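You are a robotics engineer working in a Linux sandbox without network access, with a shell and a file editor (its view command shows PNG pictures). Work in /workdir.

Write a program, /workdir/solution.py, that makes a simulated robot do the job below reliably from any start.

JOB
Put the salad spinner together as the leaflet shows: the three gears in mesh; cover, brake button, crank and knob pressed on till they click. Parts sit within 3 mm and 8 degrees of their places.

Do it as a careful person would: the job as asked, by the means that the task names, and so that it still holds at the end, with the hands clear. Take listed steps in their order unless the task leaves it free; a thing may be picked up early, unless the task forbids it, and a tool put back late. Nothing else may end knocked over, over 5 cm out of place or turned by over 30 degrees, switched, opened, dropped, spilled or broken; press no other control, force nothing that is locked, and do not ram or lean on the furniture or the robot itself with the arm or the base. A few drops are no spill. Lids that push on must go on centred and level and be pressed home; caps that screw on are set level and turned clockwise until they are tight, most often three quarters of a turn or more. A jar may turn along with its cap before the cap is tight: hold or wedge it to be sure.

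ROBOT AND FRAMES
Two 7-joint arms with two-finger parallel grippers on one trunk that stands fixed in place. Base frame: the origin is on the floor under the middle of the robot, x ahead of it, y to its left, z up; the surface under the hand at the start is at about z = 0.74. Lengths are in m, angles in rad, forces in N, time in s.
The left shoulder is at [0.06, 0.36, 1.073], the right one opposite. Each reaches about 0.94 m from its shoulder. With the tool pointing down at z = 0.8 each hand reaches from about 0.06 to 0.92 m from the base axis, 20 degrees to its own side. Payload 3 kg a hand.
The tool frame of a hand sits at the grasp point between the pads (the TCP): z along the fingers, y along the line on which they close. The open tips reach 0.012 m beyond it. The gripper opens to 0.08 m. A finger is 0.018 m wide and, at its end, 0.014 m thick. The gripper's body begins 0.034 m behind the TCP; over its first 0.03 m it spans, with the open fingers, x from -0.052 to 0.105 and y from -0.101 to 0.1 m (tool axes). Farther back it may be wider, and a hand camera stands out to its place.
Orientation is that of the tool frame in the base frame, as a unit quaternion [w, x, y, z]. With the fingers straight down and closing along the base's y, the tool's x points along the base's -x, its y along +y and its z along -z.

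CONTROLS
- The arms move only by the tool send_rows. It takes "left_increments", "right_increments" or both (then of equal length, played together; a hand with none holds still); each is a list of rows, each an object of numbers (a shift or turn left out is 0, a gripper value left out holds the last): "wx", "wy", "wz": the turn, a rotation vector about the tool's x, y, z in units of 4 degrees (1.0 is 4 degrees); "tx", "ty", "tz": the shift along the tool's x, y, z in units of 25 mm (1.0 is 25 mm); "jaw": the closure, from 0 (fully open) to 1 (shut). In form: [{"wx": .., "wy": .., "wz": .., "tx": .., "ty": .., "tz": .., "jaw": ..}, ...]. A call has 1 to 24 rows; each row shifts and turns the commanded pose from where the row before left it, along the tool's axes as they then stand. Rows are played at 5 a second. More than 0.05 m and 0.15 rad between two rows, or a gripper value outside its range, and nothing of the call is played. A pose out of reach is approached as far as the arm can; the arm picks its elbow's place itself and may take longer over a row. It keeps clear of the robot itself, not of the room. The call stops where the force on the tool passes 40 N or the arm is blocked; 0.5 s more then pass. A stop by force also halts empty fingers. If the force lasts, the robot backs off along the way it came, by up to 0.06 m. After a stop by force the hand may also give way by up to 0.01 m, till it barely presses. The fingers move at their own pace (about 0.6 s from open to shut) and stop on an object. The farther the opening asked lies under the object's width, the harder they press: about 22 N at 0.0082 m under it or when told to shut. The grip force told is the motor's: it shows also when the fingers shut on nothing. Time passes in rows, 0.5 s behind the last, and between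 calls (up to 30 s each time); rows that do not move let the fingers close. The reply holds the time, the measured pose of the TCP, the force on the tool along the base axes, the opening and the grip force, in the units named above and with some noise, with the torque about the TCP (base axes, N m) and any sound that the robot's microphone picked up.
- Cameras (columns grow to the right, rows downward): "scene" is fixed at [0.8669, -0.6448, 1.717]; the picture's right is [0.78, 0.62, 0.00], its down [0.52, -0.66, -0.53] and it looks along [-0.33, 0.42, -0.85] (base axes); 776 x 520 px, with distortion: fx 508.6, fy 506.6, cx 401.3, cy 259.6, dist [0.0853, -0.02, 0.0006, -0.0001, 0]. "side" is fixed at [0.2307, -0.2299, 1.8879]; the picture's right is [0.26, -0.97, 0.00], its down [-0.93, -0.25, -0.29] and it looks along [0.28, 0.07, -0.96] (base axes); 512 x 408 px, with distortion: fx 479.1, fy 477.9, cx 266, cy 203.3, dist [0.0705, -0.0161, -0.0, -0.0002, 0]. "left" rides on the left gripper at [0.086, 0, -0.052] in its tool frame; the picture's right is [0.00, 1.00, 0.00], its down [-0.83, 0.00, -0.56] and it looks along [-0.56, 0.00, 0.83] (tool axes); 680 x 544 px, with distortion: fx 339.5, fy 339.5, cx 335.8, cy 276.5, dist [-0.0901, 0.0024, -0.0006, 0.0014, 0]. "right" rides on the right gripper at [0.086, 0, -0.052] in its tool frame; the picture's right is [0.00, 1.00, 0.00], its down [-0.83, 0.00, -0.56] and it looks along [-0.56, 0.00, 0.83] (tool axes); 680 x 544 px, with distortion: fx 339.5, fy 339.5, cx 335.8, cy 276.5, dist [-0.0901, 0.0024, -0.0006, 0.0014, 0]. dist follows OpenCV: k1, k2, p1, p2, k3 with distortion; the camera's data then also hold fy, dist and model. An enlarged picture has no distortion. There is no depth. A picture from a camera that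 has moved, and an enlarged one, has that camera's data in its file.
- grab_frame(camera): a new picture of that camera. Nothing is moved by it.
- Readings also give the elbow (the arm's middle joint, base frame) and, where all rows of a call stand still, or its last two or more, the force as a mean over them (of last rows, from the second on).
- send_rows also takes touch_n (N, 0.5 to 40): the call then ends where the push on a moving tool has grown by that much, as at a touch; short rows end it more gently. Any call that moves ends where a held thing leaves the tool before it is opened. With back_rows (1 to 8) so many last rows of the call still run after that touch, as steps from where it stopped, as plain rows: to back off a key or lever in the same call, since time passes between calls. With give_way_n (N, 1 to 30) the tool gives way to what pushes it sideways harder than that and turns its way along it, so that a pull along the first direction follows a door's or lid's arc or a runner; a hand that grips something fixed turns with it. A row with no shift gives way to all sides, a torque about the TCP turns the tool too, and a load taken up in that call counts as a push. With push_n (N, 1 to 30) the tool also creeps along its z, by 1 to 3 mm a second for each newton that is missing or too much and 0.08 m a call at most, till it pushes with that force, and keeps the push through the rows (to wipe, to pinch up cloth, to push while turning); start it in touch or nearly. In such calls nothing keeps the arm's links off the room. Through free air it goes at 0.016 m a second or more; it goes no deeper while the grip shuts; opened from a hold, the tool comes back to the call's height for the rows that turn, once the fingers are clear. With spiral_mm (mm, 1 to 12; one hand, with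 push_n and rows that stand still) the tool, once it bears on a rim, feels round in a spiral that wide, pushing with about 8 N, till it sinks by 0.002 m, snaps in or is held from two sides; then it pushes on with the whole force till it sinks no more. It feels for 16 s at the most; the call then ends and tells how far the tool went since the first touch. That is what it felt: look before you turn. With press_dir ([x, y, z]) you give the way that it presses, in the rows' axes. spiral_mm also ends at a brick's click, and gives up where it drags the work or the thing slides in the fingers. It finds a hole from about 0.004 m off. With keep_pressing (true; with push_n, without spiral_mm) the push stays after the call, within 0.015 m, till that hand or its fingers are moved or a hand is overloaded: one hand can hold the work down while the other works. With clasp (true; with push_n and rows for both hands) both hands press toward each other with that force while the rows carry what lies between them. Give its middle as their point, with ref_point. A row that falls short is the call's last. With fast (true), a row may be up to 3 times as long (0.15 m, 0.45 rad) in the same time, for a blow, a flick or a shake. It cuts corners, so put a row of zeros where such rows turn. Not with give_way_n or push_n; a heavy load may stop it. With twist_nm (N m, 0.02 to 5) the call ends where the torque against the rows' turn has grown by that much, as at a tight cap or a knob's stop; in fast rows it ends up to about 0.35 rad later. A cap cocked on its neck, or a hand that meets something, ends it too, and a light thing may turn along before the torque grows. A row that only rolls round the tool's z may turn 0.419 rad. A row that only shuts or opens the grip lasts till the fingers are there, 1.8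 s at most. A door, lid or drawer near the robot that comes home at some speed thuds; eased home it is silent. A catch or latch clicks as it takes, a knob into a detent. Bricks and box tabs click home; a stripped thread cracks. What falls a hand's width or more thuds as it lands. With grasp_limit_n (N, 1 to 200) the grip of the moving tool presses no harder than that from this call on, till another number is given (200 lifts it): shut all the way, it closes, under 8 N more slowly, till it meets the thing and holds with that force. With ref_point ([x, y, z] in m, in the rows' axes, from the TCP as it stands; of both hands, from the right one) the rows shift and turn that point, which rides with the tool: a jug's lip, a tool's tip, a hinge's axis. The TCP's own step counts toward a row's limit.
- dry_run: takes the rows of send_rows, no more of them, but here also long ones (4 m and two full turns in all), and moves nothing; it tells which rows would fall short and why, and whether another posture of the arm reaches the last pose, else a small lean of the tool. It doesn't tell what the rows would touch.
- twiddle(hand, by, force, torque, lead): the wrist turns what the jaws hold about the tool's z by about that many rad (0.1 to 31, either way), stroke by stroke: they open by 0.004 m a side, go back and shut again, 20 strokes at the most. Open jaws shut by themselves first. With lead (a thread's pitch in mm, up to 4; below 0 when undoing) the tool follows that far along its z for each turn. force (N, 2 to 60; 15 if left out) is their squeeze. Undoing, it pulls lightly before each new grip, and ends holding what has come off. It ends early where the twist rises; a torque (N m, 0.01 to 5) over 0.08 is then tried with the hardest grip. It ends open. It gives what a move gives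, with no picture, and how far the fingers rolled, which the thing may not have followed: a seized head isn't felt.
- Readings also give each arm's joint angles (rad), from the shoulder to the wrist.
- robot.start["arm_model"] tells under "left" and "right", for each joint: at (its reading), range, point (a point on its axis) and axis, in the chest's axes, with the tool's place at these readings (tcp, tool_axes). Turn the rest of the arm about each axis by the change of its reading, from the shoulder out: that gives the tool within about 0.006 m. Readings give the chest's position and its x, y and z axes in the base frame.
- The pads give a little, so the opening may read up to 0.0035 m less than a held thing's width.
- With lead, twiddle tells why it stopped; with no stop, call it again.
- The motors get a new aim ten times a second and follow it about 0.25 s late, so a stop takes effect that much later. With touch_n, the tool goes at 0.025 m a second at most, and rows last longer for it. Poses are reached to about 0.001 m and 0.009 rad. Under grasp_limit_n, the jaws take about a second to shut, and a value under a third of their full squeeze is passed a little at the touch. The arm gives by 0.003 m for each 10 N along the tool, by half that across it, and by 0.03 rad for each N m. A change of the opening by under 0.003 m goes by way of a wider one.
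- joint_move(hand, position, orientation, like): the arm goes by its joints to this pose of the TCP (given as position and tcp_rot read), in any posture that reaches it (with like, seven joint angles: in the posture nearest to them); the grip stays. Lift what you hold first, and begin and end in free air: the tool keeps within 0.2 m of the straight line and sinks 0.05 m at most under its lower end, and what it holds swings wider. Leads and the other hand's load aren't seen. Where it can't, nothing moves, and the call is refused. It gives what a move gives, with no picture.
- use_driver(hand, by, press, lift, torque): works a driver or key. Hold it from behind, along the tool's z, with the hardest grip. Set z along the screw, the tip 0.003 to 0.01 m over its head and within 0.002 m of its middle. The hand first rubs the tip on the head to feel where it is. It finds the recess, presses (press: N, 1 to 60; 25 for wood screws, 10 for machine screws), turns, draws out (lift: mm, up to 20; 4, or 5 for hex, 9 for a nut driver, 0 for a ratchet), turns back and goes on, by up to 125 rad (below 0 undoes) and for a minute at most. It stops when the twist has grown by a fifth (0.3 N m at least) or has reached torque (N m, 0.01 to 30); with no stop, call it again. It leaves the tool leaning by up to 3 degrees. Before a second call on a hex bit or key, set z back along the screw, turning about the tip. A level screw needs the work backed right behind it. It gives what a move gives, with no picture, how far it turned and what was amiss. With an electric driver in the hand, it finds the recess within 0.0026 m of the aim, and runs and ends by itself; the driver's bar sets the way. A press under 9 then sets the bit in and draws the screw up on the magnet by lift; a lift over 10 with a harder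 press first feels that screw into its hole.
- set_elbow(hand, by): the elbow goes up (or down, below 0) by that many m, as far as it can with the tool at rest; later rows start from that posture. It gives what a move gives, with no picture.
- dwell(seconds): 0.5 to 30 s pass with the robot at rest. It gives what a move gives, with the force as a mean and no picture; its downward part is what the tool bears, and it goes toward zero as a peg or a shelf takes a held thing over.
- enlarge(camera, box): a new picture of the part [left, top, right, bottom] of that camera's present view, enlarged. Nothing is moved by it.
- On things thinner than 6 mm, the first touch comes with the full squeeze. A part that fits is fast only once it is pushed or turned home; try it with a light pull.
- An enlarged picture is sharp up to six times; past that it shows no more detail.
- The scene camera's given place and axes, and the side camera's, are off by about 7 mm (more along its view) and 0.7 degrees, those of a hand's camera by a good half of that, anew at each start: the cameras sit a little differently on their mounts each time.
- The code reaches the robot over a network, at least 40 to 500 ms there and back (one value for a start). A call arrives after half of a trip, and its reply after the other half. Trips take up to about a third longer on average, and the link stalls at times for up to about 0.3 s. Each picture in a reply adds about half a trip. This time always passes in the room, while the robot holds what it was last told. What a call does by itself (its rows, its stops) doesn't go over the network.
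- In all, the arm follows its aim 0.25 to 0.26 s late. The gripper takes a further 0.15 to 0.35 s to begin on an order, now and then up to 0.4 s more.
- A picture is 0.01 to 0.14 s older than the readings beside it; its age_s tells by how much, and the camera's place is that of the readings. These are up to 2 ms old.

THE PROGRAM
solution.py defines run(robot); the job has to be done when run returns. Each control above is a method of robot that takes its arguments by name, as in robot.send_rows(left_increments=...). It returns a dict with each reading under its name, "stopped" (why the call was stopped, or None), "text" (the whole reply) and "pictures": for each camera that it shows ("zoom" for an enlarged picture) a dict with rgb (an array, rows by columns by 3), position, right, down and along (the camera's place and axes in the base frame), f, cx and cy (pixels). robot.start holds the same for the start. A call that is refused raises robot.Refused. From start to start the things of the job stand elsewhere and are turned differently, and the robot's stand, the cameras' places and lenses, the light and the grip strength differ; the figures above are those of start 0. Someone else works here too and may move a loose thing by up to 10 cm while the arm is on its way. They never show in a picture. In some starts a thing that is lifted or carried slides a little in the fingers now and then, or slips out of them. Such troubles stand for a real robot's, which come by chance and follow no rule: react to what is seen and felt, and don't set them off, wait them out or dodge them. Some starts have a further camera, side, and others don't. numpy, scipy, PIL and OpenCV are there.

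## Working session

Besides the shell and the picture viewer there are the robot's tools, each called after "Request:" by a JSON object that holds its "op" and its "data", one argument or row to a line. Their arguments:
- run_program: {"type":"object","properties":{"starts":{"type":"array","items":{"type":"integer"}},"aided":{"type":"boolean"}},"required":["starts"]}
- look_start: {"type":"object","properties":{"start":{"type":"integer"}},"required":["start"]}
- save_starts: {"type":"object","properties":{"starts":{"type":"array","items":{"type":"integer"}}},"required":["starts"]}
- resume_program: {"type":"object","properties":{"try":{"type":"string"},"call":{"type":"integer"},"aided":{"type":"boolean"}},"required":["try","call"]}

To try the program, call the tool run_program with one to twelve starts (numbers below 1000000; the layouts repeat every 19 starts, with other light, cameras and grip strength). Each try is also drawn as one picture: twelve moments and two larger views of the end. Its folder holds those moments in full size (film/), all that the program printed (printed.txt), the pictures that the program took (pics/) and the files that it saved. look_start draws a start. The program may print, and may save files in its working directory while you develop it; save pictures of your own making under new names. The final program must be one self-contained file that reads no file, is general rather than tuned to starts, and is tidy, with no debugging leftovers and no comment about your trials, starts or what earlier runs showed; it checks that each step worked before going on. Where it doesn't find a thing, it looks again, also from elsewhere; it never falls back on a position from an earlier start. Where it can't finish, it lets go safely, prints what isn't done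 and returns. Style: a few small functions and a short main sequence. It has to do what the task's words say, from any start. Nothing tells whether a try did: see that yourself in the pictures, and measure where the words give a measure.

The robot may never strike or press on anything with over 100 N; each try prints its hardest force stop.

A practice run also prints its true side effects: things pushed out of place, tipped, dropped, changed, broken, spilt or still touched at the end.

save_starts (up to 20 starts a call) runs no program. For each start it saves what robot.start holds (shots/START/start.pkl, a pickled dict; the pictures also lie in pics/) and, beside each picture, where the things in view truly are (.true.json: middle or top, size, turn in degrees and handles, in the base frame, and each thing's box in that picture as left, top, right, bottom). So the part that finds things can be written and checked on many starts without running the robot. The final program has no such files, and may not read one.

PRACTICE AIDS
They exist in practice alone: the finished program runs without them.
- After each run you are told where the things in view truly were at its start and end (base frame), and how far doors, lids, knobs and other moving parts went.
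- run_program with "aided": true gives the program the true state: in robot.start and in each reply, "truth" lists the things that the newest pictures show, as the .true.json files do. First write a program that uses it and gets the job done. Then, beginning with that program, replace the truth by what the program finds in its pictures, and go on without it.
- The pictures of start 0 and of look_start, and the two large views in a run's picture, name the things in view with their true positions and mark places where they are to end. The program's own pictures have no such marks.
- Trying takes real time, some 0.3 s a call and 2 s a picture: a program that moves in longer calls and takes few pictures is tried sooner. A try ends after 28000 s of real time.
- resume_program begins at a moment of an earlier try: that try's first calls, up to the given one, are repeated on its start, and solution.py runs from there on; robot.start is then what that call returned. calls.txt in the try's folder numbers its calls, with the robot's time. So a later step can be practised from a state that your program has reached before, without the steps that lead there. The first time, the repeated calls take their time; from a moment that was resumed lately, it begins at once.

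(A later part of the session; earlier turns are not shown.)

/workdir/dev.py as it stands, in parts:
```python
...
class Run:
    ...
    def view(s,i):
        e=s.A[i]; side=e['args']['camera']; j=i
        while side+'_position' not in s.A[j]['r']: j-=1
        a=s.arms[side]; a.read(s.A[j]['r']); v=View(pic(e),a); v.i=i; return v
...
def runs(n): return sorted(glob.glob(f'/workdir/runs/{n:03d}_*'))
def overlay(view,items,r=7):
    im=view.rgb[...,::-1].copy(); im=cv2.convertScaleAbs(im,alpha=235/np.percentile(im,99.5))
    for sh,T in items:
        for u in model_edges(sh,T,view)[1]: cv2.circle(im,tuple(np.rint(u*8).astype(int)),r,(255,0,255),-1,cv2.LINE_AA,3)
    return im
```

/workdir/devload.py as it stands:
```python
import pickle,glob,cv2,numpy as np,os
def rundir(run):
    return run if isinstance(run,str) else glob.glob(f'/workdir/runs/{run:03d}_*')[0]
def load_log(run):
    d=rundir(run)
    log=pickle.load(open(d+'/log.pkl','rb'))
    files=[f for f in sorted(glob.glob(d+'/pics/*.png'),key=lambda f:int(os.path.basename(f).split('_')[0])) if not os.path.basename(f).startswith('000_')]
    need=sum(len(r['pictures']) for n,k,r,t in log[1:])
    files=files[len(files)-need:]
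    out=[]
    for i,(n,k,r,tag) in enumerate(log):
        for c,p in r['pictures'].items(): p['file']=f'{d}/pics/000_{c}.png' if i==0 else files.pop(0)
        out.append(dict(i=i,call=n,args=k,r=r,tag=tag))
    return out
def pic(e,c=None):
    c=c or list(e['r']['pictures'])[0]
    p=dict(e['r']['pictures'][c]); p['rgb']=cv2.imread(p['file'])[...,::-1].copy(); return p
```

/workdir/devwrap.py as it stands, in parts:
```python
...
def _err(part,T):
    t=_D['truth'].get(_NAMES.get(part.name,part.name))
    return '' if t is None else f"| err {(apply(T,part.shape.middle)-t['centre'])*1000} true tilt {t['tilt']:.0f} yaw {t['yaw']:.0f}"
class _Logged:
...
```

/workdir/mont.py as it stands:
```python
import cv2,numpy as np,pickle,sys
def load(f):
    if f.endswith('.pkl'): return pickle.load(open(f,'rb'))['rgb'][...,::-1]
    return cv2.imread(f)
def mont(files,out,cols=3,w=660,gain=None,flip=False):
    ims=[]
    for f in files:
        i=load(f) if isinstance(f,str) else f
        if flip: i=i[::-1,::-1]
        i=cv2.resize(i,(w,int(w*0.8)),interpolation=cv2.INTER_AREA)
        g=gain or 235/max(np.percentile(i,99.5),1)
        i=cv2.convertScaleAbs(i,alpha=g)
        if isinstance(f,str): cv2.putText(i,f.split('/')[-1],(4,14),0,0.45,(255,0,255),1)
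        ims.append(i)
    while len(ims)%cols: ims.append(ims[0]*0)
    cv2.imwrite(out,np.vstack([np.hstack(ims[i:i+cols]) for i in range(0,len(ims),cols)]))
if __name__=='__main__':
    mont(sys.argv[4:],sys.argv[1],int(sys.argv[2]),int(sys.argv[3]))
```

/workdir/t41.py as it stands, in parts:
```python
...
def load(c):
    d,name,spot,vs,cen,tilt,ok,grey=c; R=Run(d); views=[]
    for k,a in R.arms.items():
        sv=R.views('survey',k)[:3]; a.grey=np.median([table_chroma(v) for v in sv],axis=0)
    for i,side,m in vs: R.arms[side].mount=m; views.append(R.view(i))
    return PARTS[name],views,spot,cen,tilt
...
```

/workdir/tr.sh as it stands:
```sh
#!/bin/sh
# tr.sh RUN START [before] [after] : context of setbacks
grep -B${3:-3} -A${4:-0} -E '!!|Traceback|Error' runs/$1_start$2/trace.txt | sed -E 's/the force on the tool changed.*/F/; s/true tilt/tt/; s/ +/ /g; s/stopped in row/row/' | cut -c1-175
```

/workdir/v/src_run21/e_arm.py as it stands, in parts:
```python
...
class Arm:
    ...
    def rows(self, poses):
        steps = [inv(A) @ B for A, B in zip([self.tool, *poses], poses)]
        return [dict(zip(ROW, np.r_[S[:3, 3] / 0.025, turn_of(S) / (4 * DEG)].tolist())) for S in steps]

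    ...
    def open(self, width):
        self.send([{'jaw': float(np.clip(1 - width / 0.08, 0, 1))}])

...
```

Request:
{"op": "run_program", "data": {
  "starts": [228,229,230,231,232,233,240,241,242,243,244,245],
  "aided": true
}}

```text
start 228: the program ran to its end; ended at 1500 s after 712 calls; force stops 0; side effects: none; picture: runs/022_start228/film.png
truly, at the start (base frame, m): spinner bowl middle [0.596, -0.099, 0.784], turned -89.0 degrees; spinner basket middle [0.656, 0.299, 0.786], turned -14.0 degrees; drive disc middle [0.667, 0.09, 0.775], turned -180.0 degrees; spinner lid middle [0.632, -0.307, 0.768], turned -176.0 degrees; small gear middle [0.418, 0.33, 0.744], turned -113.0 degrees; idler gear middle [0.452, 0.071, 0.754], turned -156.0 degrees; large gear middle [0.519, 0.118, 0.772], turned 176.0 degrees; gear cover middle [0.666, -0.553, 0.769], turned -113.0 degrees; brake button middle [0.541, -0.526, 0.763], turned 44.0 degrees; spinner crank middle [0.441, -0.102, 0.753], turned -64.0 degrees; spinner knob middle [0.557, -0.448, 0.766], turned 38.0 degrees; prep board middle [0.587, -0.37, 0.746], turned -91.0 degrees; prep board middle [0.59, 0.179, 0.746], turned -91.0 degrees; spinner leaflet middle [0.873, -0.023, 0.873], turned -93.0 degrees
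truly, at the end (base frame, m): spinner bowl middle [0.596, -0.099, 0.784], turned -89.0 degrees; spinner basket middle [0.596, -0.099, 0.782], turned -3.0 degrees; drive disc middle [0.596, -0.099, 0.829], turned 178.0 degrees; spinner lid middle [0.596, -0.098, 0.838], turned -89.0 degrees; small gear middle [0.596, -0.099, 0.847], turned -94.0 degrees; idler gear middle [0.528, -0.046, 0.745], turned 174.0 degrees; large gear middle [0.52, 0.117, 0.772], turned 177.0 degrees; gear cover middle [0.666, -0.553, 0.769], turned -113.0 degrees; brake button middle [0.541, -0.526, 0.763], turned 44.0 degrees; spinner crank middle [0.441, -0.102, 0.753], turned -64.0 degrees; spinner knob middle [0.557, -0.448, 0.766], turned 38.0 degrees
idler gear: it is no longer where it was seen
idler gear: it is no longer where it was seen
idler gear: it is no longer where it was seen
idler gear: it is no longer where it was seen
idler gear: it is no longer where it was seen
idler gear: it is no longer where it was seen
idler gear: it is no longer where it was seen
idler gear: it is no longer where it was seen
idler gear: it is no longer where it was seen
idler gear: it is no longer where it was seen
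idler gear: it is no longer where it was seen
idler gear: it is no longer where it was seen
idler gear: it is no longer where it was seen
Stopped because the idler gear would not go into its place. Not fitted: idler gear, large gear, cover, brake button, crank, knob.

start 229: the program ran to its end; ended at 1502 s after 664 calls; force stops 0; side effects: none; picture: runs/022_start229/film.png
truly, at the start (base frame, m): spinner bowl middle [0.589, 0.005, 0.784], turned -90.0 degrees; spinner basket middle [0.641, 0.426, 0.786], turned 77.0 degrees; drive disc middle [0.634, 0.191, 0.775], turned -90.0 degrees; spinner lid middle [0.626, -0.193, 0.768], turned -90.0 degrees; small gear middle [0.427, 0.372, 0.744], turned -28.0 degrees; idler gear middle [0.453, 0.454, 0.752], turned 22.0 degrees; large gear middle [0.437, 0.075, 0.76], turned 38.0 degrees; gear cover middle [0.714, -0.405, 0.769], turned -55.0 degrees; brake button middle [0.458, -0.309, 0.763], turned -102.0 degrees; spinner crank middle [0.404, -0.112, 0.753], turned -74.0 degrees; spinner knob middle [0.411, -0.237, 0.752], turned -99.0 degrees; prep board middle [0.584, -0.271, 0.746], turned -90.0 degrees; prep board middle [0.584, 0.281, 0.746], turned -90.0 degrees
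truly, at the end (base frame, m): spinner bowl middle [0.589, 0.005, 0.784], turned -90.0 degrees; spinner basket middle [0.589, 0.005, 0.782], turned 90.0 degrees; drive disc middle [0.589, 0.005, 0.829], turned -90.0 degrees; spinner lid middle [0.588, 0.005, 0.838], turned -88.0 degrees; small gear middle [0.526, -0.063, 0.744], turned -161.0 degrees; idler gear middle [0.453, 0.454, 0.752], turned 22.0 degrees; large gear middle [0.437, 0.075, 0.76], turned 38.0 degrees; gear cover middle [0.714, -0.405, 0.769], turned -55.0 degrees; brake button middle [0.458, -0.309, 0.763], turned -102.0 degrees; spinner crank middle [0.404, -0.112, 0.753], turned -74.0 degrees; spinner knob middle [0.411, -0.237, 0.752], turned -99.0 degrees
small gear: it is no longer where it was seen
small gear: it is no longer where it was seen
small gear: it is no longer where it was seen
small gear: it is no longer where it was seen
small gear: it is no longer where it was seen
small gear: it is no longer where it was seen
small gear: it is no longer where it was seen
small gear: it is no longer where it was seen
small gear: it is no longer where it was seen
small gear: it is no longer where it was seen
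small gear: it is no longer where it was seen
small gear: it is no longer where it was seen
small gear: it is no longer where it was seen
Stopped because the small gear would not go into its place. Not fitted: small gear, idler gear, large gear, cover, brake button, crank, knob.

start 230: the program ran to its end; ended at 1409 s after 622 calls; force stops 0; side effects: none; picture: runs/022_start230/film.png
truly, at the start (base frame, m): spinner bowl middle [0.486, -0.094, 0.784], turned -94.0 degrees; spinner basket middle [0.58, 0.351, 0.786], turned -46.0 degrees; drive disc middle [0.533, 0.132, 0.775], turned 28.0 degrees; spinner lid middle [0.526, -0.293, 0.768], turned -90.0 degrees; small gear middle [0.328, 0.104, 0.744], turned 49.0 degrees; idler gear middle [0.302, 0.26, 0.745], turned 75.0 degrees; large gear middle [0.388, 0.368, 0.767], turned 64.0 degrees; gear cover middle [0.631, -0.479, 0.768], turned 179.0 degrees; brake button middle [0.616, -0.172, 0.751], turned 111.0 degrees; spinner crank middle [0.295, -0.204, 0.753], turned -43.0 degrees; spinner knob middle [0.391, -0.313, 0.766], turned -125.0 degrees; prep board middle [0.48, 0.187, 0.746], turned -87.0 degrees; spinner leaflet middle [0.783, -0.134, 0.873], turned -78.0 degrees; prep board middle [0.484, -0.371, 0.746], turned -90.0 degrees
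truly, at the end (base frame, m): spinner bowl middle [0.488, -0.095, 0.784], turned -92.0 degrees; spinner basket middle [0.488, -0.096, 0.782], turned -59.0 degrees; drive disc middle [0.488, -0.095, 0.829], turned 3.0 degrees; spinner lid middle [0.487, -0.095, 0.838], turned -90.0 degrees; small gear middle [0.488, -0.096, 0.847], turned 91.0 degrees; idler gear middle [0.506, -0.111, 0.847], turned -117.0 degrees; large gear middle [0.488, -0.14, 0.863], turned 87.0 degrees; gear cover middle [0.488, -0.123, 0.851], turned -89.0 degrees; brake button middle [0.487, -0.041, 0.843], turned 78.0 degrees; spinner crank middle [0.489, -0.122, 0.884], turned 87.0 degrees; spinner knob middle [0.49, -0.103, 0.892], turned -133.0 degrees
cover: it is no longer where it was seen
The salad spinner is put together.

start 231: the program ran to its end; ended at 1790 s after 833 calls; force stops 1, the hardest at 40 N; side effects: none; picture: runs/022_start231/film.png
truly, at the start (base frame, m): spinner bowl middle [0.546, -0.044, 0.784], turned -89.0 degrees; spinner basket middle [0.584, 0.362, 0.786], turned -132.0 degrees; drive disc middle [0.584, 0.141, 0.775], turned -90.0 degrees; spinner lid middle [0.575, -0.237, 0.768], turned -90.0 degrees; small gear middle [0.412, 0.449, 0.744], turned -47.0 degrees; idler gear middle [0.385, 0.397, 0.745], turned 89.0 degrees; large gear middle [0.451, 0.133, 0.772], turned -144.0 degrees; gear cover middle [0.645, -0.428, 0.771], turned 104.0 degrees; brake button middle [0.696, -0.287, 0.751], turned -25.0 degrees; spinner crank middle [0.363, -0.033, 0.753], turned 19.0 degrees; spinner knob middle [0.518, -0.522, 0.754], turned -57.0 degrees; prep board middle [0.533, -0.316, 0.746], turned -90.0 degrees;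 prep board middle [0.534, 0.231, 0.746], turned -90.0 degrees; spinner leaflet middle [0.828, -0.062, 0.873], turned -89.0 degrees
truly, at the end (base frame, m): spinner bowl middle [0.547, -0.043, 0.784], turned -89.0 degrees; spinner basket middle [0.546, -0.043, 0.782], turned -147.0 degrees; drive disc middle [0.547, -0.043, 0.829], turned -87.0 degrees; spinner lid middle [0.547, -0.042, 0.838], turned -88.0 degrees; small gear middle [0.547, -0.043, 0.847], turned -90.0 degrees; idler gear middle [0.449, -0.03, 0.745], turned -50.0 degrees; large gear middle [0.451, 0.14, 0.772], turned -144.0 degrees; gear cover middle [0.645, -0.428, 0.771], turned 104.0 degrees; brake button middle [0.696, -0.287, 0.751], turned -25.0 degrees; spinner crank middle [0.363, -0.033, 0.753], turned 19.0 degrees; spinner knob middle [0.518, -0.522, 0.754], turned -57.0 degrees
basket: it slipped out of the fingers
idler gear: it is no longer where it was seen
idler gear: it is no longer where it was seen
idler gear: it is no longer where it was seen
idler gear: the way was blocked
idler gear: it is no longer where it was seen
idler gear: it is no longer where it was seen
idler gear: the way was blocked
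idler gear: it is no longer where it was seen
idler gear: it is no longer where it was seen
idler gear: it is no longer where it was seen
idler gear: it is no longer where it was seen
idler gear: it is no longer where it was seen
idler gear: it is no longer where it was seen
Stopped because the idler gear would not go into its place. Not fitted: idler gear, large gear, cover, brake button, crank, knob.

start 232: the program ran to its end; ended at 918 s after 495 calls; force stops 1, the hardest at 40 N; side effects: none; picture: runs/022_start232/film.png
truly, at the start (base frame, m): spinner bowl middle [0.639, -0.095, 0.784], turned -90.0 degrees; spinner basket middle [0.694, 0.371, 0.783], turned -165.0 degrees; drive disc middle [0.684, 0.091, 0.775], turned -90.0 degrees; spinner lid middle [0.676, -0.293, 0.768], turned -90.0 degrees; small gear middle [0.449, 0.096, 0.744], turned 48.0 degrees; idler gear middle [0.475, 0.035, 0.745], turned -171.0 degrees; large gear middle [0.514, 0.386, 0.76], turned -34.0 degrees; gear cover middle [0.703, -0.575, 0.767], turned -115.0 degrees; brake button middle [0.486, -0.488, 0.751], turned 95.0 degrees; spinner crank middle [0.467, -0.243, 0.753], turned 8.0 degrees; spinner knob middle [0.557, -0.337, 0.766], turned 55.0 degrees; prep board middle [0.634, 0.181, 0.746], turned -90.0 degrees; prep board middle [0.634, -0.371, 0.746], turned -90.0 degrees
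truly, at the end (base frame, m): spinner bowl middle [0.639, -0.095, 0.784], turned -90.0 degrees; spinner basket middle [0.639, -0.096, 0.782], turned -180.0 degrees; drive disc middle [0.639, -0.095, 0.829], turned -59.0 degrees; spinner lid middle [0.638, -0.095, 0.838], turned -61.0 degrees; small gear middle [0.639, -0.096, 0.847], turned 118.0 degrees; idler gear middle [0.662, -0.1, 0.847], turned 152.0 degrees; large gear middle [0.66, -0.134, 0.863], turned -62.0 degrees; gear cover middle [0.652, -0.12, 0.851], turned -61.0 degrees; brake button middle [0.612, -0.048, 0.843], turned -150.0 degrees; spinner crank middle [0.651, -0.118, 0.884], turned 119.0 degrees; spinner knob middle [0.642, -0.101, 0.892], turned 57.0 degrees
The salad spinner is put together.

start 233: the program ran to its end; ended at 1533 s after 702 calls; force stops 0; side effects: none; picture: runs/022_start233/film.png
truly, at the start (base frame, m): spinner bowl middle [0.618, -0.102, 0.784], turned 6.0 degrees; spinner basket middle [0.7, 0.288, 0.786], turned 66.0 degrees; drive disc middle [0.634, 0.091, 0.775], turned -90.0 degrees; spinner lid middle [0.615, -0.311, 0.768], turned -91.0 degrees; small gear middle [0.425, 0.224, 0.744], turned -15.0 degrees; idler gear middle [0.488, 0.069, 0.757], turned 66.0 degrees; large gear middle [0.396, 0.035, 0.76], turned 135.0 degrees; gear cover middle [0.478, -0.572, 0.768], turned 117.0 degrees; brake button middle [0.741, -0.441, 0.751], turned 6.0 degrees; spinner crank middle [0.399, -0.401, 0.753], turned 97.0 degrees; spinner knob middle [0.491, -0.26, 0.766], turned 120.0 degrees; prep board middle [0.584, 0.181, 0.746], turned -90.0 degrees; prep board middle [0.573, -0.389, 0.746], turned -91.0 degrees
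truly, at the end (base frame, m): spinner bowl middle [0.619, -0.102, 0.784], turned 6.0 degrees; spinner basket middle [0.618, -0.102, 0.782], turned 63.0 degrees; drive disc middle [0.618, -0.103, 0.829], turned -57.0 degrees; spinner lid middle [0.619, -0.102, 0.838], turned -58.0 degrees; small gear middle [0.524, -0.114, 0.744], turned -173.0 degrees; idler gear middle [0.488, 0.069, 0.757], turned 66.0 degrees; large gear middle [0.396, 0.035, 0.76], turned 135.0 degrees; gear cover middle [0.478, -0.572, 0.768], turned 117.0 degrees; brake button middle [0.741, -0.441, 0.751], turned 6.0 degrees; spinner crank middle [0.399, -0.401, 0.753], turned 97.0 degrees; spinner knob middle [0.491, -0.26, 0.766], turned 120.0 degrees
small gear: it is no longer where it was seen
small gear: it is no longer where it was seen
small gear: it is no longer where it was seen
small gear: it is no longer where it was seen
small gear: it is no longer where it was seen
small gear: it is no longer where it was seen
small gear: it is no longer where it was seen
small gear: it is no longer where it was seen
small gear: it is no longer where it was seen
small gear: it is no longer where it was seen
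small gear: it is no longer where it was seen
small gear: it is no longer where it was seen
small gear: it is no longer where it was seen
Stopped because the small gear would not go into its place. Not fitted: small gear, idler gear, large gear, cover, brake button, crank, knob.

start 240: the program ran to its end; ended at 1725 s after 705 calls; force stops 0; side effects: none; picture: runs/022_start240/film.png
truly, at the start (base frame, m): spinner bowl middle [0.486, -0.033, 0.784], turned -85.0 degrees; spinner basket middle [0.422, 0.481, 0.78], turned 31.0 degrees; drive disc middle [0.505, 0.249, 0.775], turned -104.0 degrees; spinner lid middle [0.521, -0.244, 0.768], turned -89.0 degrees; small gear middle [0.696, 0.267, 0.744], turned -86.0 degrees; idler gear middle [0.294, 0.182, 0.745], turned 50.0 degrees; large gear middle [0.334, -0.074, 0.76], turned 67.0 degrees; gear cover middle [0.558, -0.464, 0.771], turned -134.0 degrees; brake button middle [0.365, -0.306, 0.763], turned 36.0 degrees; spinner crank middle [0.302, -0.195, 0.753], turned -146.0 degrees; spinner knob middle [0.362, -0.476, 0.766], turned -90.0 degrees; prep board middle [0.48, -0.322, 0.746], turned -89.0 degrees; prep board middle [0.472, 0.263, 0.746], turned -92.0 degrees; spinner leaflet middle [0.763, -0.004, 0.873], turned -98.0 degrees
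truly, at the end (base frame, m): spinner bowl middle [0.486, -0.033, 0.784], turned -85.0 degrees; spinner basket middle [0.486, -0.033, 0.782], turned 29.0 degrees; drive disc middle [0.486, -0.034, 0.829], turned -92.0 degrees; spinner lid middle [0.486, -0.034, 0.838], turned -89.0 degrees; small gear middle [0.486, -0.034, 0.847], turned -95.0 degrees; idler gear middle [0.416, 0.025, 0.745], turned -174.0 degrees; large gear middle [0.334, -0.074, 0.76], turned 67.0 degrees; gear cover middle [0.558, -0.464, 0.771], turned -134.0 degrees; brake button middle [0.365, -0.306, 0.763], turned 36.0 degrees; spinner crank middle [0.302, -0.195, 0.753], turned -146.0 degrees; spinner knob middle [0.362, -0.476, 0.766], turned -90.0 degrees
idler gear: it is no longer where it was seen
idler gear: it is no longer where it was seen
idler gear: it is no longer where it was seen
idler gear: it is no longer where it was seen
idler gear: it is no longer where it was seen
idler gear: it is no longer where it was seen
idler gear: it is no longer where it was seen
idler gear: it is no longer where it was seen
idler gear: it is no longer where it was seen
idler gear: it is no longer where it was seen
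idler gear: it is no longer where it was seen
idler gear: it is no longer where it was seen
idler gear: it is no longer where it was seen
Stopped because the idler gear would not go into its place. Not fitted: idler gear, large gear, cover, brake button, crank, knob.

start 241: the program ran to its end; ended at 1469 s after 721 calls; force stops 0; side effects: none; picture: runs/022_start241/film.png
truly, at the start (base frame, m): spinner bowl middle [0.677, -0.005, 0.784], turned -96.0 degrees; spinner basket middle [0.824, 0.376, 0.786], turned -11.0 degrees; drive disc middle [0.654, 0.2, 0.775], turned -178.0 degrees; spinner lid middle [0.719, -0.235, 0.768], turned 103.0 degrees; small gear middle [0.501, 0.328, 0.744], turned 156.0 degrees; idler gear middle [0.691, 0.441, 0.757], turned -71.0 degrees; large gear middle [0.572, 0.428, 0.772], turned 123.0 degrees; gear cover middle [0.583, -0.5, 0.766], turned -43.0 degrees; brake button middle [0.529, 0.11, 0.751], turned 70.0 degrees; spinner crank middle [0.502, 0.053, 0.753], turned 77.0 degrees; spinner knob middle [0.802, -0.378, 0.766], turned -17.0 degrees; prep board middle [0.674, -0.287, 0.746], turned -91.0 degrees; prep board middle [0.7, 0.277, 0.746], turned -88.0 degrees
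truly, at the end (base frame, m): spinner bowl middle [0.676, -0.006, 0.784], turned -96.0 degrees; spinner basket middle [0.677, -0.006, 0.782], turned 1.0 degrees; drive disc middle [0.676, -0.006, 0.829], turned 180.0 degrees; spinner lid middle [0.676, -0.006, 0.838], turned -89.0 degrees; small gear middle [0.611, -0.07, 0.744], turned 53.0 degrees; idler gear middle [0.691, 0.441, 0.757], turned -71.0 degrees; large gear middle [0.572, 0.428, 0.772], turned 123.0 degrees; gear cover middle [0.583, -0.5, 0.766], turned -43.0 degrees; brake button middle [0.529, 0.11, 0.751], turned 70.0 degrees; spinner crank middle [0.502, 0.053, 0.753], turned 77.0 degrees; spinner knob middle [0.802, -0.378, 0.766], turned -17.0 degrees
small gear: it is no longer where it was seen
small gear: it is no longer where it was seen
small gear: it is no longer where it was seen
small gear: it is no longer where it was seen
small gear: it is no longer where it was seen
small gear: it is no longer where it was seen
small gear: it is no longer where it was seen
small gear: it is no longer where it was seen
small gear: it is no longer where it was seen
small gear: it is no longer where it was seen
small gear: it is no longer where it was seen
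small gear: it is no longer where it was seen
small gear: it is no longer where it was seen
Stopped because the small gear would not go into its place. Not fitted: small gear, idler gear, large gear, cover, brake button, crank, knob.

start 242: the program ran to its end; ended at 1797 s after 795 calls; force stops 0; side effects: none; picture: runs/022_start242/film.png
truly, at the start (base frame, m): spinner bowl middle [0.526, -0.143, 0.784], turned -89.0 degrees; spinner basket middle [0.618, 0.289, 0.786], turned 176.0 degrees; drive disc middle [0.584, 0.041, 0.775], turned -90.0 degrees; spinner lid middle [0.531, -0.344, 0.768], turned -172.0 degrees; small gear middle [0.348, -0.002, 0.744], turned 171.0 degrees; idler gear middle [0.408, -0.015, 0.757], turned -50.0 degrees; large gear middle [0.364, 0.174, 0.76], turned -89.0 degrees; gear cover middle [0.686, -0.517, 0.768], turned -18.0 degrees; brake button middle [0.676, -0.175, 0.751], turned 156.0 degrees; spinner crank middle [0.376, -0.322, 0.759], turned 172.0 degrees; spinner knob middle [0.386, -0.564, 0.754], turned -108.0 degrees; prep board middle [0.534, -0.421, 0.746], turned -90.0 degrees; prep board middle [0.534, 0.131, 0.746], turned -90.0 degrees; spinner leaflet middle [0.814, -0.066, 0.873], turned -94.0 degrees
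truly, at the end (base frame, m): spinner bowl middle [0.526, -0.143, 0.784], turned -89.0 degrees; spinner basket middle [0.527, -0.143, 0.782], turned 178.0 degrees; drive disc middle [0.527, -0.143, 0.829], turned -61.0 degrees; spinner lid middle [0.527, -0.143, 0.838], turned -63.0 degrees; small gear middle [0.527, -0.142, 0.847], turned 118.0 degrees; idler gear middle [0.435, -0.152, 0.745], turned -71.0 degrees; large gear middle [0.364, 0.174, 0.76], turned -89.0 degrees; gear cover middle [0.686, -0.517, 0.768], turned -18.0 degrees; brake button middle [0.676, -0.175, 0.751], turned 156.0 degrees; spinner crank middle [0.376, -0.322, 0.759], turned 172.0 degrees; spinner knob middle [0.386, -0.564, 0.754], turned -108.0 degrees; prep board middle [0.534, -0.421, 0.746], turned -90.0 degrees
basket: it slipped out of the fingers
idler gear: it is no longer where it was seen
idler gear: it is no longer where it was seen
idler gear: it is no longer where it was seen
idler gear: it is no longer where it was seen
idler gear: it is no longer where it was seen
idler gear: it is no longer where it was seen
idler gear: it is no longer where it was seen
idler gear: it is no longer where it was seen
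idler gear: it is no longer where it was seen
idler gear: it is no longer where it was seen
idler gear: it is no longer where it was seen
idler gear: it is no longer where it was seen
idler gear: it is no longer where it was seen
Stopped because the idler gear would not go into its place. Not fitted: idler gear, large gear, cover, brake button, crank, knob.

start 243: the program ran to its end; ended at 2219 s after 869 calls; force stops 0; side effects: none; picture: runs/022_start243/film.png
truly, at the start (base frame, m): spinner bowl middle [0.583, -0.148, 0.784], turned -87.0 degrees; spinner basket middle [0.655, 0.275, 0.786], turned 17.0 degrees; drive disc middle [0.634, 0.041, 0.775], turned -90.0 degrees; spinner lid middle [0.626, -0.343, 0.768], turned -90.0 degrees; small gear middle [0.404, 0.136, 0.744], turned 74.0 degrees; idler gear middle [0.48, 0.242, 0.757], turned 51.0 degrees; large gear middle [0.41, -0.135, 0.76], turned -97.0 degrees; gear cover middle [0.496, -0.621, 0.767], turned -94.0 degrees; brake button middle [0.427, -0.457, 0.751], turned -31.0 degrees; spinner crank middle [0.441, -0.295, 0.761], turned -172.0 degrees; spinner knob middle [0.511, -0.474, 0.766], turned 12.0 degrees; prep board middle [0.584, 0.131, 0.746], turned -90.0 degrees; prep board middle [0.584, -0.421, 0.746], turned -90.0 degrees; spinner leaflet middle [0.879, -0.198, 0.873], turned -83.0 degrees
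truly, at the end (base frame, m): spinner bowl middle [0.582, -0.147, 0.784], turned -87.0 degrees; spinner basket middle [0.582, -0.147, 0.782], turned 4.0 degrees; drive disc middle [0.582, -0.147, 0.829], turned -62.0 degrees; spinner lid middle [0.582, -0.147, 0.838], turned -63.0 degrees; small gear middle [0.562, -0.063, 0.744], turned -166.0 degrees; idler gear middle [0.48, 0.242, 0.757], turned 51.0 degrees; large gear middle [0.41, -0.135, 0.76], turned -97.0 degrees; gear cover middle [0.496, -0.621, 0.767], turned -94.0 degrees; brake button middle [0.427, -0.457, 0.751], turned -31.0 degrees; spinner crank middle [0.441, -0.295, 0.761], turned -172.0 degrees; spinner knob middle [0.511, -0.474, 0.766], turned 12.0 degrees; prep board middle [0.584, -0.421, 0.746], turned -90.0 degrees
small gear: it is no longer where it was seen
small gear: it is no longer where it was seen
small gear: it is no longer where it was seen
small gear: it is no longer where it was seen
small gear: it is no longer where it was seen
small gear: it is no longer where it was seen
small gear: it is no longer where it was seen
small gear: it is no longer where it was seen
small gear: it is no longer where it was seen
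small gear: it is no longer where it was seen
small gear: it is no longer where it was seen
small gear: it is no longer where it was seen
small gear: it is no longer where it was seen
Stopped because the small gear would not go into its place. Not fitted: small gear, idler gear, large gear, cover, brake button, crank, knob.

start 244: the program ran to its end; ended at 1422 s after 708 calls; force stops 0; side effects: none; picture: runs/022_start244/film.png
truly, at the start (base frame, m): spinner bowl middle [0.687, 0.058, 0.784], turned -90.0 degrees; spinner basket middle [0.553, 0.237, 0.786], turned 179.0 degrees; drive disc middle [0.726, 0.254, 0.775], turned -87.0 degrees; spinner lid middle [0.727, -0.148, 0.768], turned -94.0 degrees; small gear middle [0.677, 0.45, 0.756], turned 165.0 degrees; idler gear middle [0.659, 0.395, 0.757], turned 17.0 degrees; large gear middle [0.552, 0.026, 0.76], turned -54.0 degrees; gear cover middle [0.554, -0.175, 0.771], turned 63.0 degrees; brake button middle [0.506, -0.369, 0.751], turned 176.0 degrees; spinner crank middle [0.832, -0.351, 0.753], turned 134.0 degrees; spinner knob middle [0.642, -0.384, 0.766], turned 127.0 degrees; prep board middle [0.672, 0.341, 0.746], turned -87.0 degrees; prep board middle [0.68, -0.223, 0.746], turned -94.0 degrees
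truly, at the end (base frame, m): spinner bowl middle [0.687, 0.058, 0.784], turned -90.0 degrees; spinner basket middle [0.687, 0.058, 0.782], turned -176.0 degrees; drive disc middle [0.687, 0.058, 0.829], turned -57.0 degrees; spinner lid middle [0.687, 0.058, 0.838], turned -57.0 degrees; small gear middle [0.611, 0.104, 0.744], turned -87.0 degrees; idler gear middle [0.659, 0.395, 0.757], turned 17.0 degrees; large gear middle [0.552, 0.026, 0.76], turned -54.0 degrees; gear cover middle [0.554, -0.175, 0.771], turned 63.0 degrees; brake button middle [0.506, -0.369, 0.751], turned 176.0 degrees; spinner crank middle [0.832, -0.351, 0.753], turned 134.0 degrees; spinner knob middle [0.642, -0.384, 0.766], turned 127.0 degrees
small gear: it is no longer where it was seen
small gear: it is no longer where it was seen
small gear: it is no longer where it was seen
small gear: it is no longer where it was seen
small gear: it is no longer where it was seen
small gear: it is no longer where it was seen
small gear: it is no longer where it was seen
small gear: it is no longer where it was seen
small gear: it is no longer where it was seen
small gear: it is no longer where it was seen
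small gear: it is no longer where it was seen
small gear: it is no longer where it was seen
small gear: it is no longer where it was seen
Stopped because the small gear would not go into its place. Not fitted: small gear, idler gear, large gear, cover, brake button, crank, knob.

start 245: the program ran to its end; ended at 1769 s after 784 calls; force stops 0; side effects: none; picture: runs/022_start245/film.png
truly, at the start (base frame, m): spinner bowl middle [0.631, 0.099, 0.784], turned -92.0 degrees; spinner basket middle [0.742, 0.534, 0.786], turned -58.0 degrees; drive disc middle [0.684, 0.291, 0.775], turned -90.0 degrees; spinner lid middle [0.676, -0.093, 0.768], turned -90.0 degrees; small gear middle [0.462, 0.326, 0.744], turned -160.0 degrees; idler gear middle [0.54, 0.291, 0.757], turned -158.0 degrees; large gear middle [0.452, 0.199, 0.76], turned -112.0 degrees; gear cover middle [0.658, -0.273, 0.771], turned 22.0 degrees; brake button middle [0.462, -0.055, 0.751], turned 30.0 degrees; spinner crank middle [0.788, -0.298, 0.759], turned -39.0 degrees; spinner knob middle [0.568, -0.368, 0.754], turned 87.0 degrees; prep board middle [0.634, -0.171, 0.746], turned -90.0 degrees; prep board middle [0.634, 0.381, 0.746], turned -90.0 degrees
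truly, at the end (base frame, m): spinner bowl middle [0.631, 0.1, 0.784], turned -92.0 degrees; spinner basket middle [0.631, 0.099, 0.782], turned -60.0 degrees; drive disc middle [0.631, 0.1, 0.829], turned -63.0 degrees; spinner lid middle [0.631, 0.1, 0.838], turned -61.0 degrees; small gear middle [0.631, 0.099, 0.847], turned 117.0 degrees; idler gear middle [0.555, 0.051, 0.745], turned 7.0 degrees; large gear middle [0.452, 0.199, 0.76], turned -112.0 degrees; gear cover middle [0.658, -0.273, 0.771], turned 22.0 degrees; brake button middle [0.462, -0.055, 0.751], turned 30.0 degrees; spinner crank middle [0.788, -0.298, 0.759], turned -39.0 degrees; spinner knob middle [0.568, -0.368, 0.754], turned 87.0 degrees
idler gear: it is no longer where it was seen
idler gear: it is no longer where it was seen
idler gear: it is no longer where it was seen
idler gear: it is no longer where it was seen
idler gear: it is no longer where it was seen
idler gear: it is no longer where it was seen
idler gear: it is no longer where it was seen
idler gear: it is no longer where it was seen
idler gear: it is no longer where it was seen
idler gear: it is no longer where it was seen
idler gear: it is no longer where it was seen
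idler gear: it is no longer where it was seen
idler gear: it is no longer where it was seen
Stopped because the idler gear would not go into its place. Not fitted: idler gear, large gear, cover, brake button, crank, knob.
```

```bash
cd /workdir && ./tr.sh 022 229 5 0 | head -14; grep -h TUCK runs/022_*/trace.txt | cut -c12- | tr '\n' ';'; cat > t55.py <<'E'
from dev import *
ims=[]
for d in runs(22)[:8]:
    R=Run(d); v=[v for v in [R.view(e['i']) for e in R.A if e['call']=='enlarge' and (e['tag'] or '').startswith('pick')][-1:]][0]
    ims.append(cv2.resize(overlay(v,[]),(400,320)))
cv2.imwrite('pics/x.png',np.vstack([np.hstack(ims[:4]),np.hstack(ims[4:])]))
E
python3 t55.py
```

```text
 566 #250 survey done
 581 #257 search small gear l [526.4 -63.4 740.3] yaw 18.3 tilt 0.7 q 0.63 1s | err [ 0.4 -0.5 0.8] tt 0 yaw -161
 594 #258 choose left 11 None None 0s 
 594 #259 choose left 11 tool tilt 27 lean 27 head -120 -> [ 479.9 -190.1 752.3] yaw -0.0 tilt 1.8 head -138 turn None [-1.2 -0.9 15.5] 0s ROUGH
 608 #265 fit small gear 1 moved [0. 0. 0.] yaw -0.0 tilt 0.7 q 0.00 | err [ 0.4 -0.5 0.8] tt 0 yaw -161
 612 #266 !! transfer small gear it is no longer where it was seen
--
 646 #285 survey done
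 661 #292 search small gear l [526.2 -63.3 740.4] yaw 18.4 tilt 0.6 q 0.61 1s | err [ 0.3 -0.4 0.9] tt 0 yaw -161
 677 #294 choose left 11 None None 0s 
 677 #295 choose left 11 tool tilt 27 lean 27 head -120 -> [ 483.9 -190.1 752.3] yaw -0.0 tilt 1.8 head -138 turn None [-1.2 -0.9 15.4] 0s ROUGH
 692 #301 fit small gear 1 moved [0. 0. 0.] yaw 0.0 tilt 0.6 q 0.00 | err [ 0.3 -0.4 0.9] tt 0 yaw -161
 695 #302 !! transfer small gear it is no longer where it was seen
--
 TUCK idler gear left side 143 d 95; TUCK small gear left side 227 d 81; TUCK idler gear left side 149 d 87; TUCK crank left side 169 d 110; TUCK small gear left side 216 d 85; TUCK idler gear left side 170 d 90; TUCK small gear right side 112 d 86; TUCK small gear left side 187 d 79; TUCK idler gear right side 139 d 90; TUCK small gear left side 224 d 91; TUCK idler gear right side 185 d 93; TUCK small gear right side 104 d 85; TUCK small gear left side 150 d 88; TUCK small gear left side 232 d 82; TUCK idler gear left side 212 d 92;
```

View /workdir/pics/x.png

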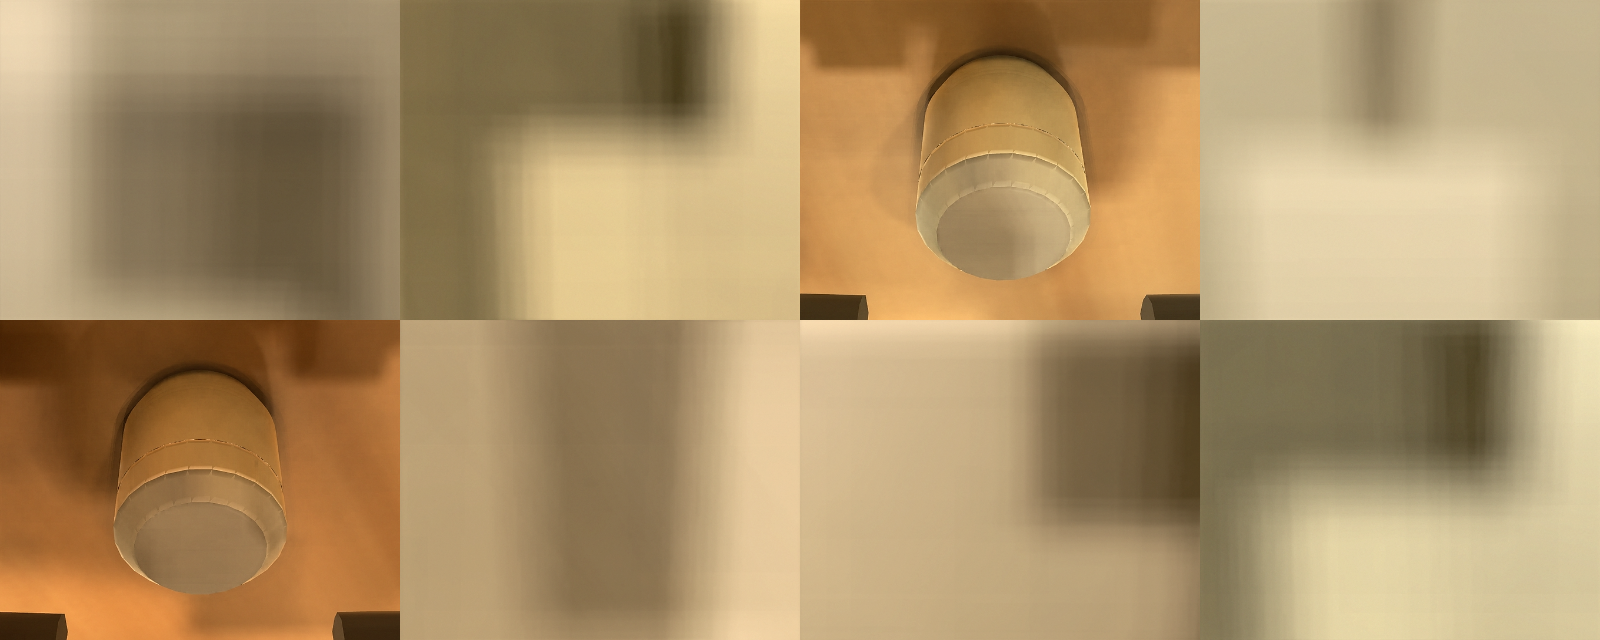

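```bash
cd /workdir && grep -B6 -A3 -E 'passed|40 N|blocked' runs/022_start231/trace.txt runs/022_start232/trace.txt | sed -E 's/^runs.022_start//; s/.trace.txt//; s/true tilt/tt/; s/ +/ /g' | cut -c1-190 | head -50; grep -n "def hides" -A14 src/b_shape.py
```

```text
231- 483 #246 in hand moved [-0.3 -0. -0.1] [-0. -0.1 -0.1] q 0.64 | err [-0.6 0. 0.3] tt 0 yaw -88
231- 491 #251 pre off [ 0.2 0.6 34.1] [-0.1 -0.1 -0.2]
231- 496 #252 push touch off [0.6 2.1 6.9] F [0.2, 0.1, -1.1] open 0.0215 
231- 498 #253 push touch off [0.2 1.2 3.8] F [-0.1, 0.2, -1.0] open 0.0215 stopped in row 5 (right hand): the force on the to
231- 500 #254 push 3 off [0.1 1. 0.9] F [-0.64, -0.57, 1.13] open 0.0215 
231- 500 #254 press True
231: 502 #255 stopped in let_go lid : stopped in row 1 (right hand): the force on the tool passed its limit at 40 N (the readings are from after the
231- 513 #263 fit lid 2 moved [ 0.6 -0.2 -0.2] yaw -0.0 tilt 0.2 q 0.66 | err [ 0.2 -0.6 0. ] tt 0 yaw -88
231- 513 #263 in place lid True [0.7 0.8 0.7] rel yaw -90.2
231- 522 #265 TUCK small gear left side 216 d 85
--
231- 1093 #524 !! transfer idler gear it is no longer where it was seen
231- 1103 #531 fit lid 2 moved [-0.2 0.1 -0.1] yaw 0.0 tilt 0.0 q 0.67 | err [-0.3 -0.3 -0. ] tt 0 yaw -88
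231- 1133 #545 survey done
231- 1143 #551 search idler gear r [448.4 -29.5 741.2] yaw 10.7 tilt 0.5 q 0.60 1s | err [-0.6 0.5 0.7] tt 0 yaw -50
231- 1143 #552 choose right 6 tool tilt 25 lean 25 head 181 -> [566.3 -57.5 842.5] yaw -56.2 tilt 0.0 head 114 turn 30 [-2.7 0.5 15.4] 0s 
231- 1160 #556 stopped in pick idler gear : stopped in row 5 (right hand): the force on the tool changed by as much as was asked; the commanded pose now l
231: 1162 #557 !! transfer idler gear the way was blocked
231- 1172 #564 fit lid 2 moved [ 0.4 -0.1 -0. ] yaw -0.0 tilt 0.1 q 0.70 | err [ 0.1 -0.5 -0. ] tt 0 yaw -88
231- 1172 #565 choose right 6 tool tilt 25 lean 25 head 181 -> [566.7 -57.6 842.5] yaw -56.2 tilt 0.0 head 114 turn 30 [-2.7 0.5 15.4] 0s 
231- 1188 #569 fit idler gear 1 moved [0. 0. 0.] yaw -0.0 tilt 0.5 q 0.00 | err [-0.6 0.5 0.7] tt 0 yaw -50
--
231- 1262 #604 !! transfer idler gear it is no longer where it was seen
231- 1272 #611 fit lid 2 moved [-0.1 -0.2 0.2] yaw 0.1 tilt 0.2 q 0.67 | err [-0.2 -0.4 -0.1] tt 0 yaw -88
231- 1302 #625 survey done
231- 1312 #631 search idler gear r [448.3 -29.6 741. ] yaw 10.5 tilt 0.5 q 0.63 1s | err [-0.6 0.5 0.5] tt 0 yaw -50
231- 1324 #633 choose right 7 tool tilt 25 lean 25 head 181 -> [566.5 -57.6 842.5] yaw -56.2 tilt 0.0 head 114 turn 30 [-2.7 0.5 15.4] 0s 
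231- 1337 #638 stopped in pick idler gear : stopped in row 5 (right hand): the force on the tool changed by as much as was asked; the commanded pose now l
231: 1339 #639 !! transfer idler gear the way was blocked
231- 1349 #646 fit lid 2 moved [ 0.2 -0.4 -0.1] yaw -0.0 tilt 0.2 q 0.69 | err [ 0. -0.8 -0.1] tt 0 yaw -88
231- 1349 #647 choose right 7 tool tilt 25 lean 25 head 181 -> [566.6 -57.9 842.4] yaw -56.2 tilt 0.0 head 114 turn 30 [-2.7 0.5 15.4] 0s 
231- 1365 #651 fit idler gear 1 moved [0. 0. 0.] yaw -0.0 tilt 0.5 q 0.00 | err [-0.6 0.5 0.5] tt 0 yaw -50
--
232- 406 #211 push 3 off [ 0.2 -0.5 0.3] F [-0.03, -0.21, 2.22] open 0.0211 
232- 406 #211 press True
232- 417 #220 fit lid 2 moved [-0.4 0.2 0.3] yaw -0.1 tilt 0.2 q 0.69 | err [ 0.2 0.1 -0.4] tt 0 yaw -60
232- 417 #220 in place lid True [-0.3 -0.4 0.7] rel yaw -90.0
232- 417 #221 TUCK small gear right side 112 d 86
232- 429 #225 fit small gear 1 moved [ 0.1 -0.1 -0.6] yaw -0.0 tilt 0.1 q 0.73 | err [0.5 0.4 0.1] tt 0 yaw 48
232: 440 #233 stopped in pick small gear : stopped in row 1 (right hand): the force on the tool passed its limit at 40 N (the readings are from after the
232- 444 #234 picked small gear opening 46.5 off [-0.4 -0. 0.3]
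232- 461 #240 ===== small gear
232- 491 #255 survey done
80:    def hides(self, points, eye):
81-        """Which points cannot be seen from the eye (all in the shape's frame)."""
82-        rays = eye - points
83-        way = unit(rays)
84-        hidden = np.zeros(len(points), bool)
85-        for normals, offsets, middle, reach in self.hulls:
86-            near = np.flatnonzero(~hidden & (np.linalg.norm(np.cross(middle - points, way), axis=1) < reach))
87-            slope = rays[near] @ normals.T
88-            cut = (offsets - points[near] @ normals.T) / np.where(np.abs(slope) < 1e-9, 1e-9, slope)
89-            enter = np.where(slope <= -1e-9, cut, 0).max(1, initial=0)
90-            hidden[near] = enter < np.where(slope > -1e-9, cut, 1).min(1, initial=1)
91-        return hidden
92-
93-    def seen(self, eye):
94-        """Indices of the edge points that show from the eye: those on outlines and on creases."""
```

```bash
cd /workdir && python3 - <<'E'
import pickle,numpy as np
for s,ns in ((231,(253,254,255,256)),(232,(230,231,232,233,234))):
    L=pickle.load(open(f'runs/022_start{s}/log.pkl','rb'))
    for i in ns:
        n,k,r,t=L[i]; rows=k.get('right_increments',[])
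        print(s,i,t,len(rows),rows[0] if len(rows)==1 else '',{a:b for a,b in k.items() if 'incr' not in a},r['clock'],r['right_position'],r['right_wrist_force'],r['right_ft_torque'],r['right_opening'],r['right_finger_force'],r['stopped'])
E
grep -n -i "40 N\|limit" runs/018_start1008/calls.txt | head -3 | cut -c1-400
```

```text
231 253 press lid 9  {'touch_n': 3} 498.1 [0.5475, -0.0425, 0.8472] [-0.1, 0.2, -1.0] [-0.01, -0.01, 0.02] 0.0215 28.4 stopped in row 5 (right hand): the force on the tool changed by as much as was asked; the commanded pose now lies on the row's line, as far along as the tool got
231 254 press lid 8  {'push_n': 3, 'press_dir': [-0.007842980332526384, 0.0015846021488164302, 0.9999679878353774]} 500.4 [0.5474, -0.0427, 0.8443] [0.7, -0.9, 2.4] [-0.17, 0.13, -0.05] 0.0215 28.8 None
231 255 let_go lid 1 {'jaw': 0.675} {} 501.6 [0.5474, -0.0432, 0.8439] [-0.2, -0.2, -0.3] [0.0, 0.0, -0.02] 0.0303 0.0 stopped in row 1 (right hand): the force on the tool passed its limit at 40 N (the readings are from after the stop); the commanded pose is now the measured one
231 256 let_go lid 7  {} 503.7 [0.547, -0.0441, 0.8786] [0.5, -0.6, 0.4] [0.02, 0.02, -0.01] 0.03 0.0 None
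232 230 pick small gear 2  {} 435.0 [0.4593, 0.0884, 0.7732] [-0.5, 1.2, 0.6] [0.0, 0.0, 0.0] 0.0801 0.0 None
232 231 pick small gear 9  {'touch_n': 3} 437.4 [0.4518, 0.0948, 0.7581] [-0.2, -0.5, -1.1] [0.0, 0.0, -0.03] 0.0801 0.0 None
232 232 pick small gear 5  {'touch_n': 2} 439.0 [0.4503, 0.095, 0.756] [0.2, 0.0, 0.5] [-0.03, 0.01, -0.03] 0.0801 0.1 None
232 233 pick small gear 1 {'jaw': 1.0} {} 440.0 [0.4504, 0.0951, 0.7565] [0.2, -0.3, -0.1] [0.01, -0.04, -0.04] 0.0322 3.0 stopped in row 1 (right hand): the force on the tool passed its limit at 40 N (the readings are from after the stop); the commanded pose is now the measured one
232 234 pick small gear 15  {'touch_n': 5} 443.6 [0.4718, 0.0778, 0.798] [0.6, 0.0, 0.4] [0.02, 0.0, 0.0] 0.0465 0.0 None
```

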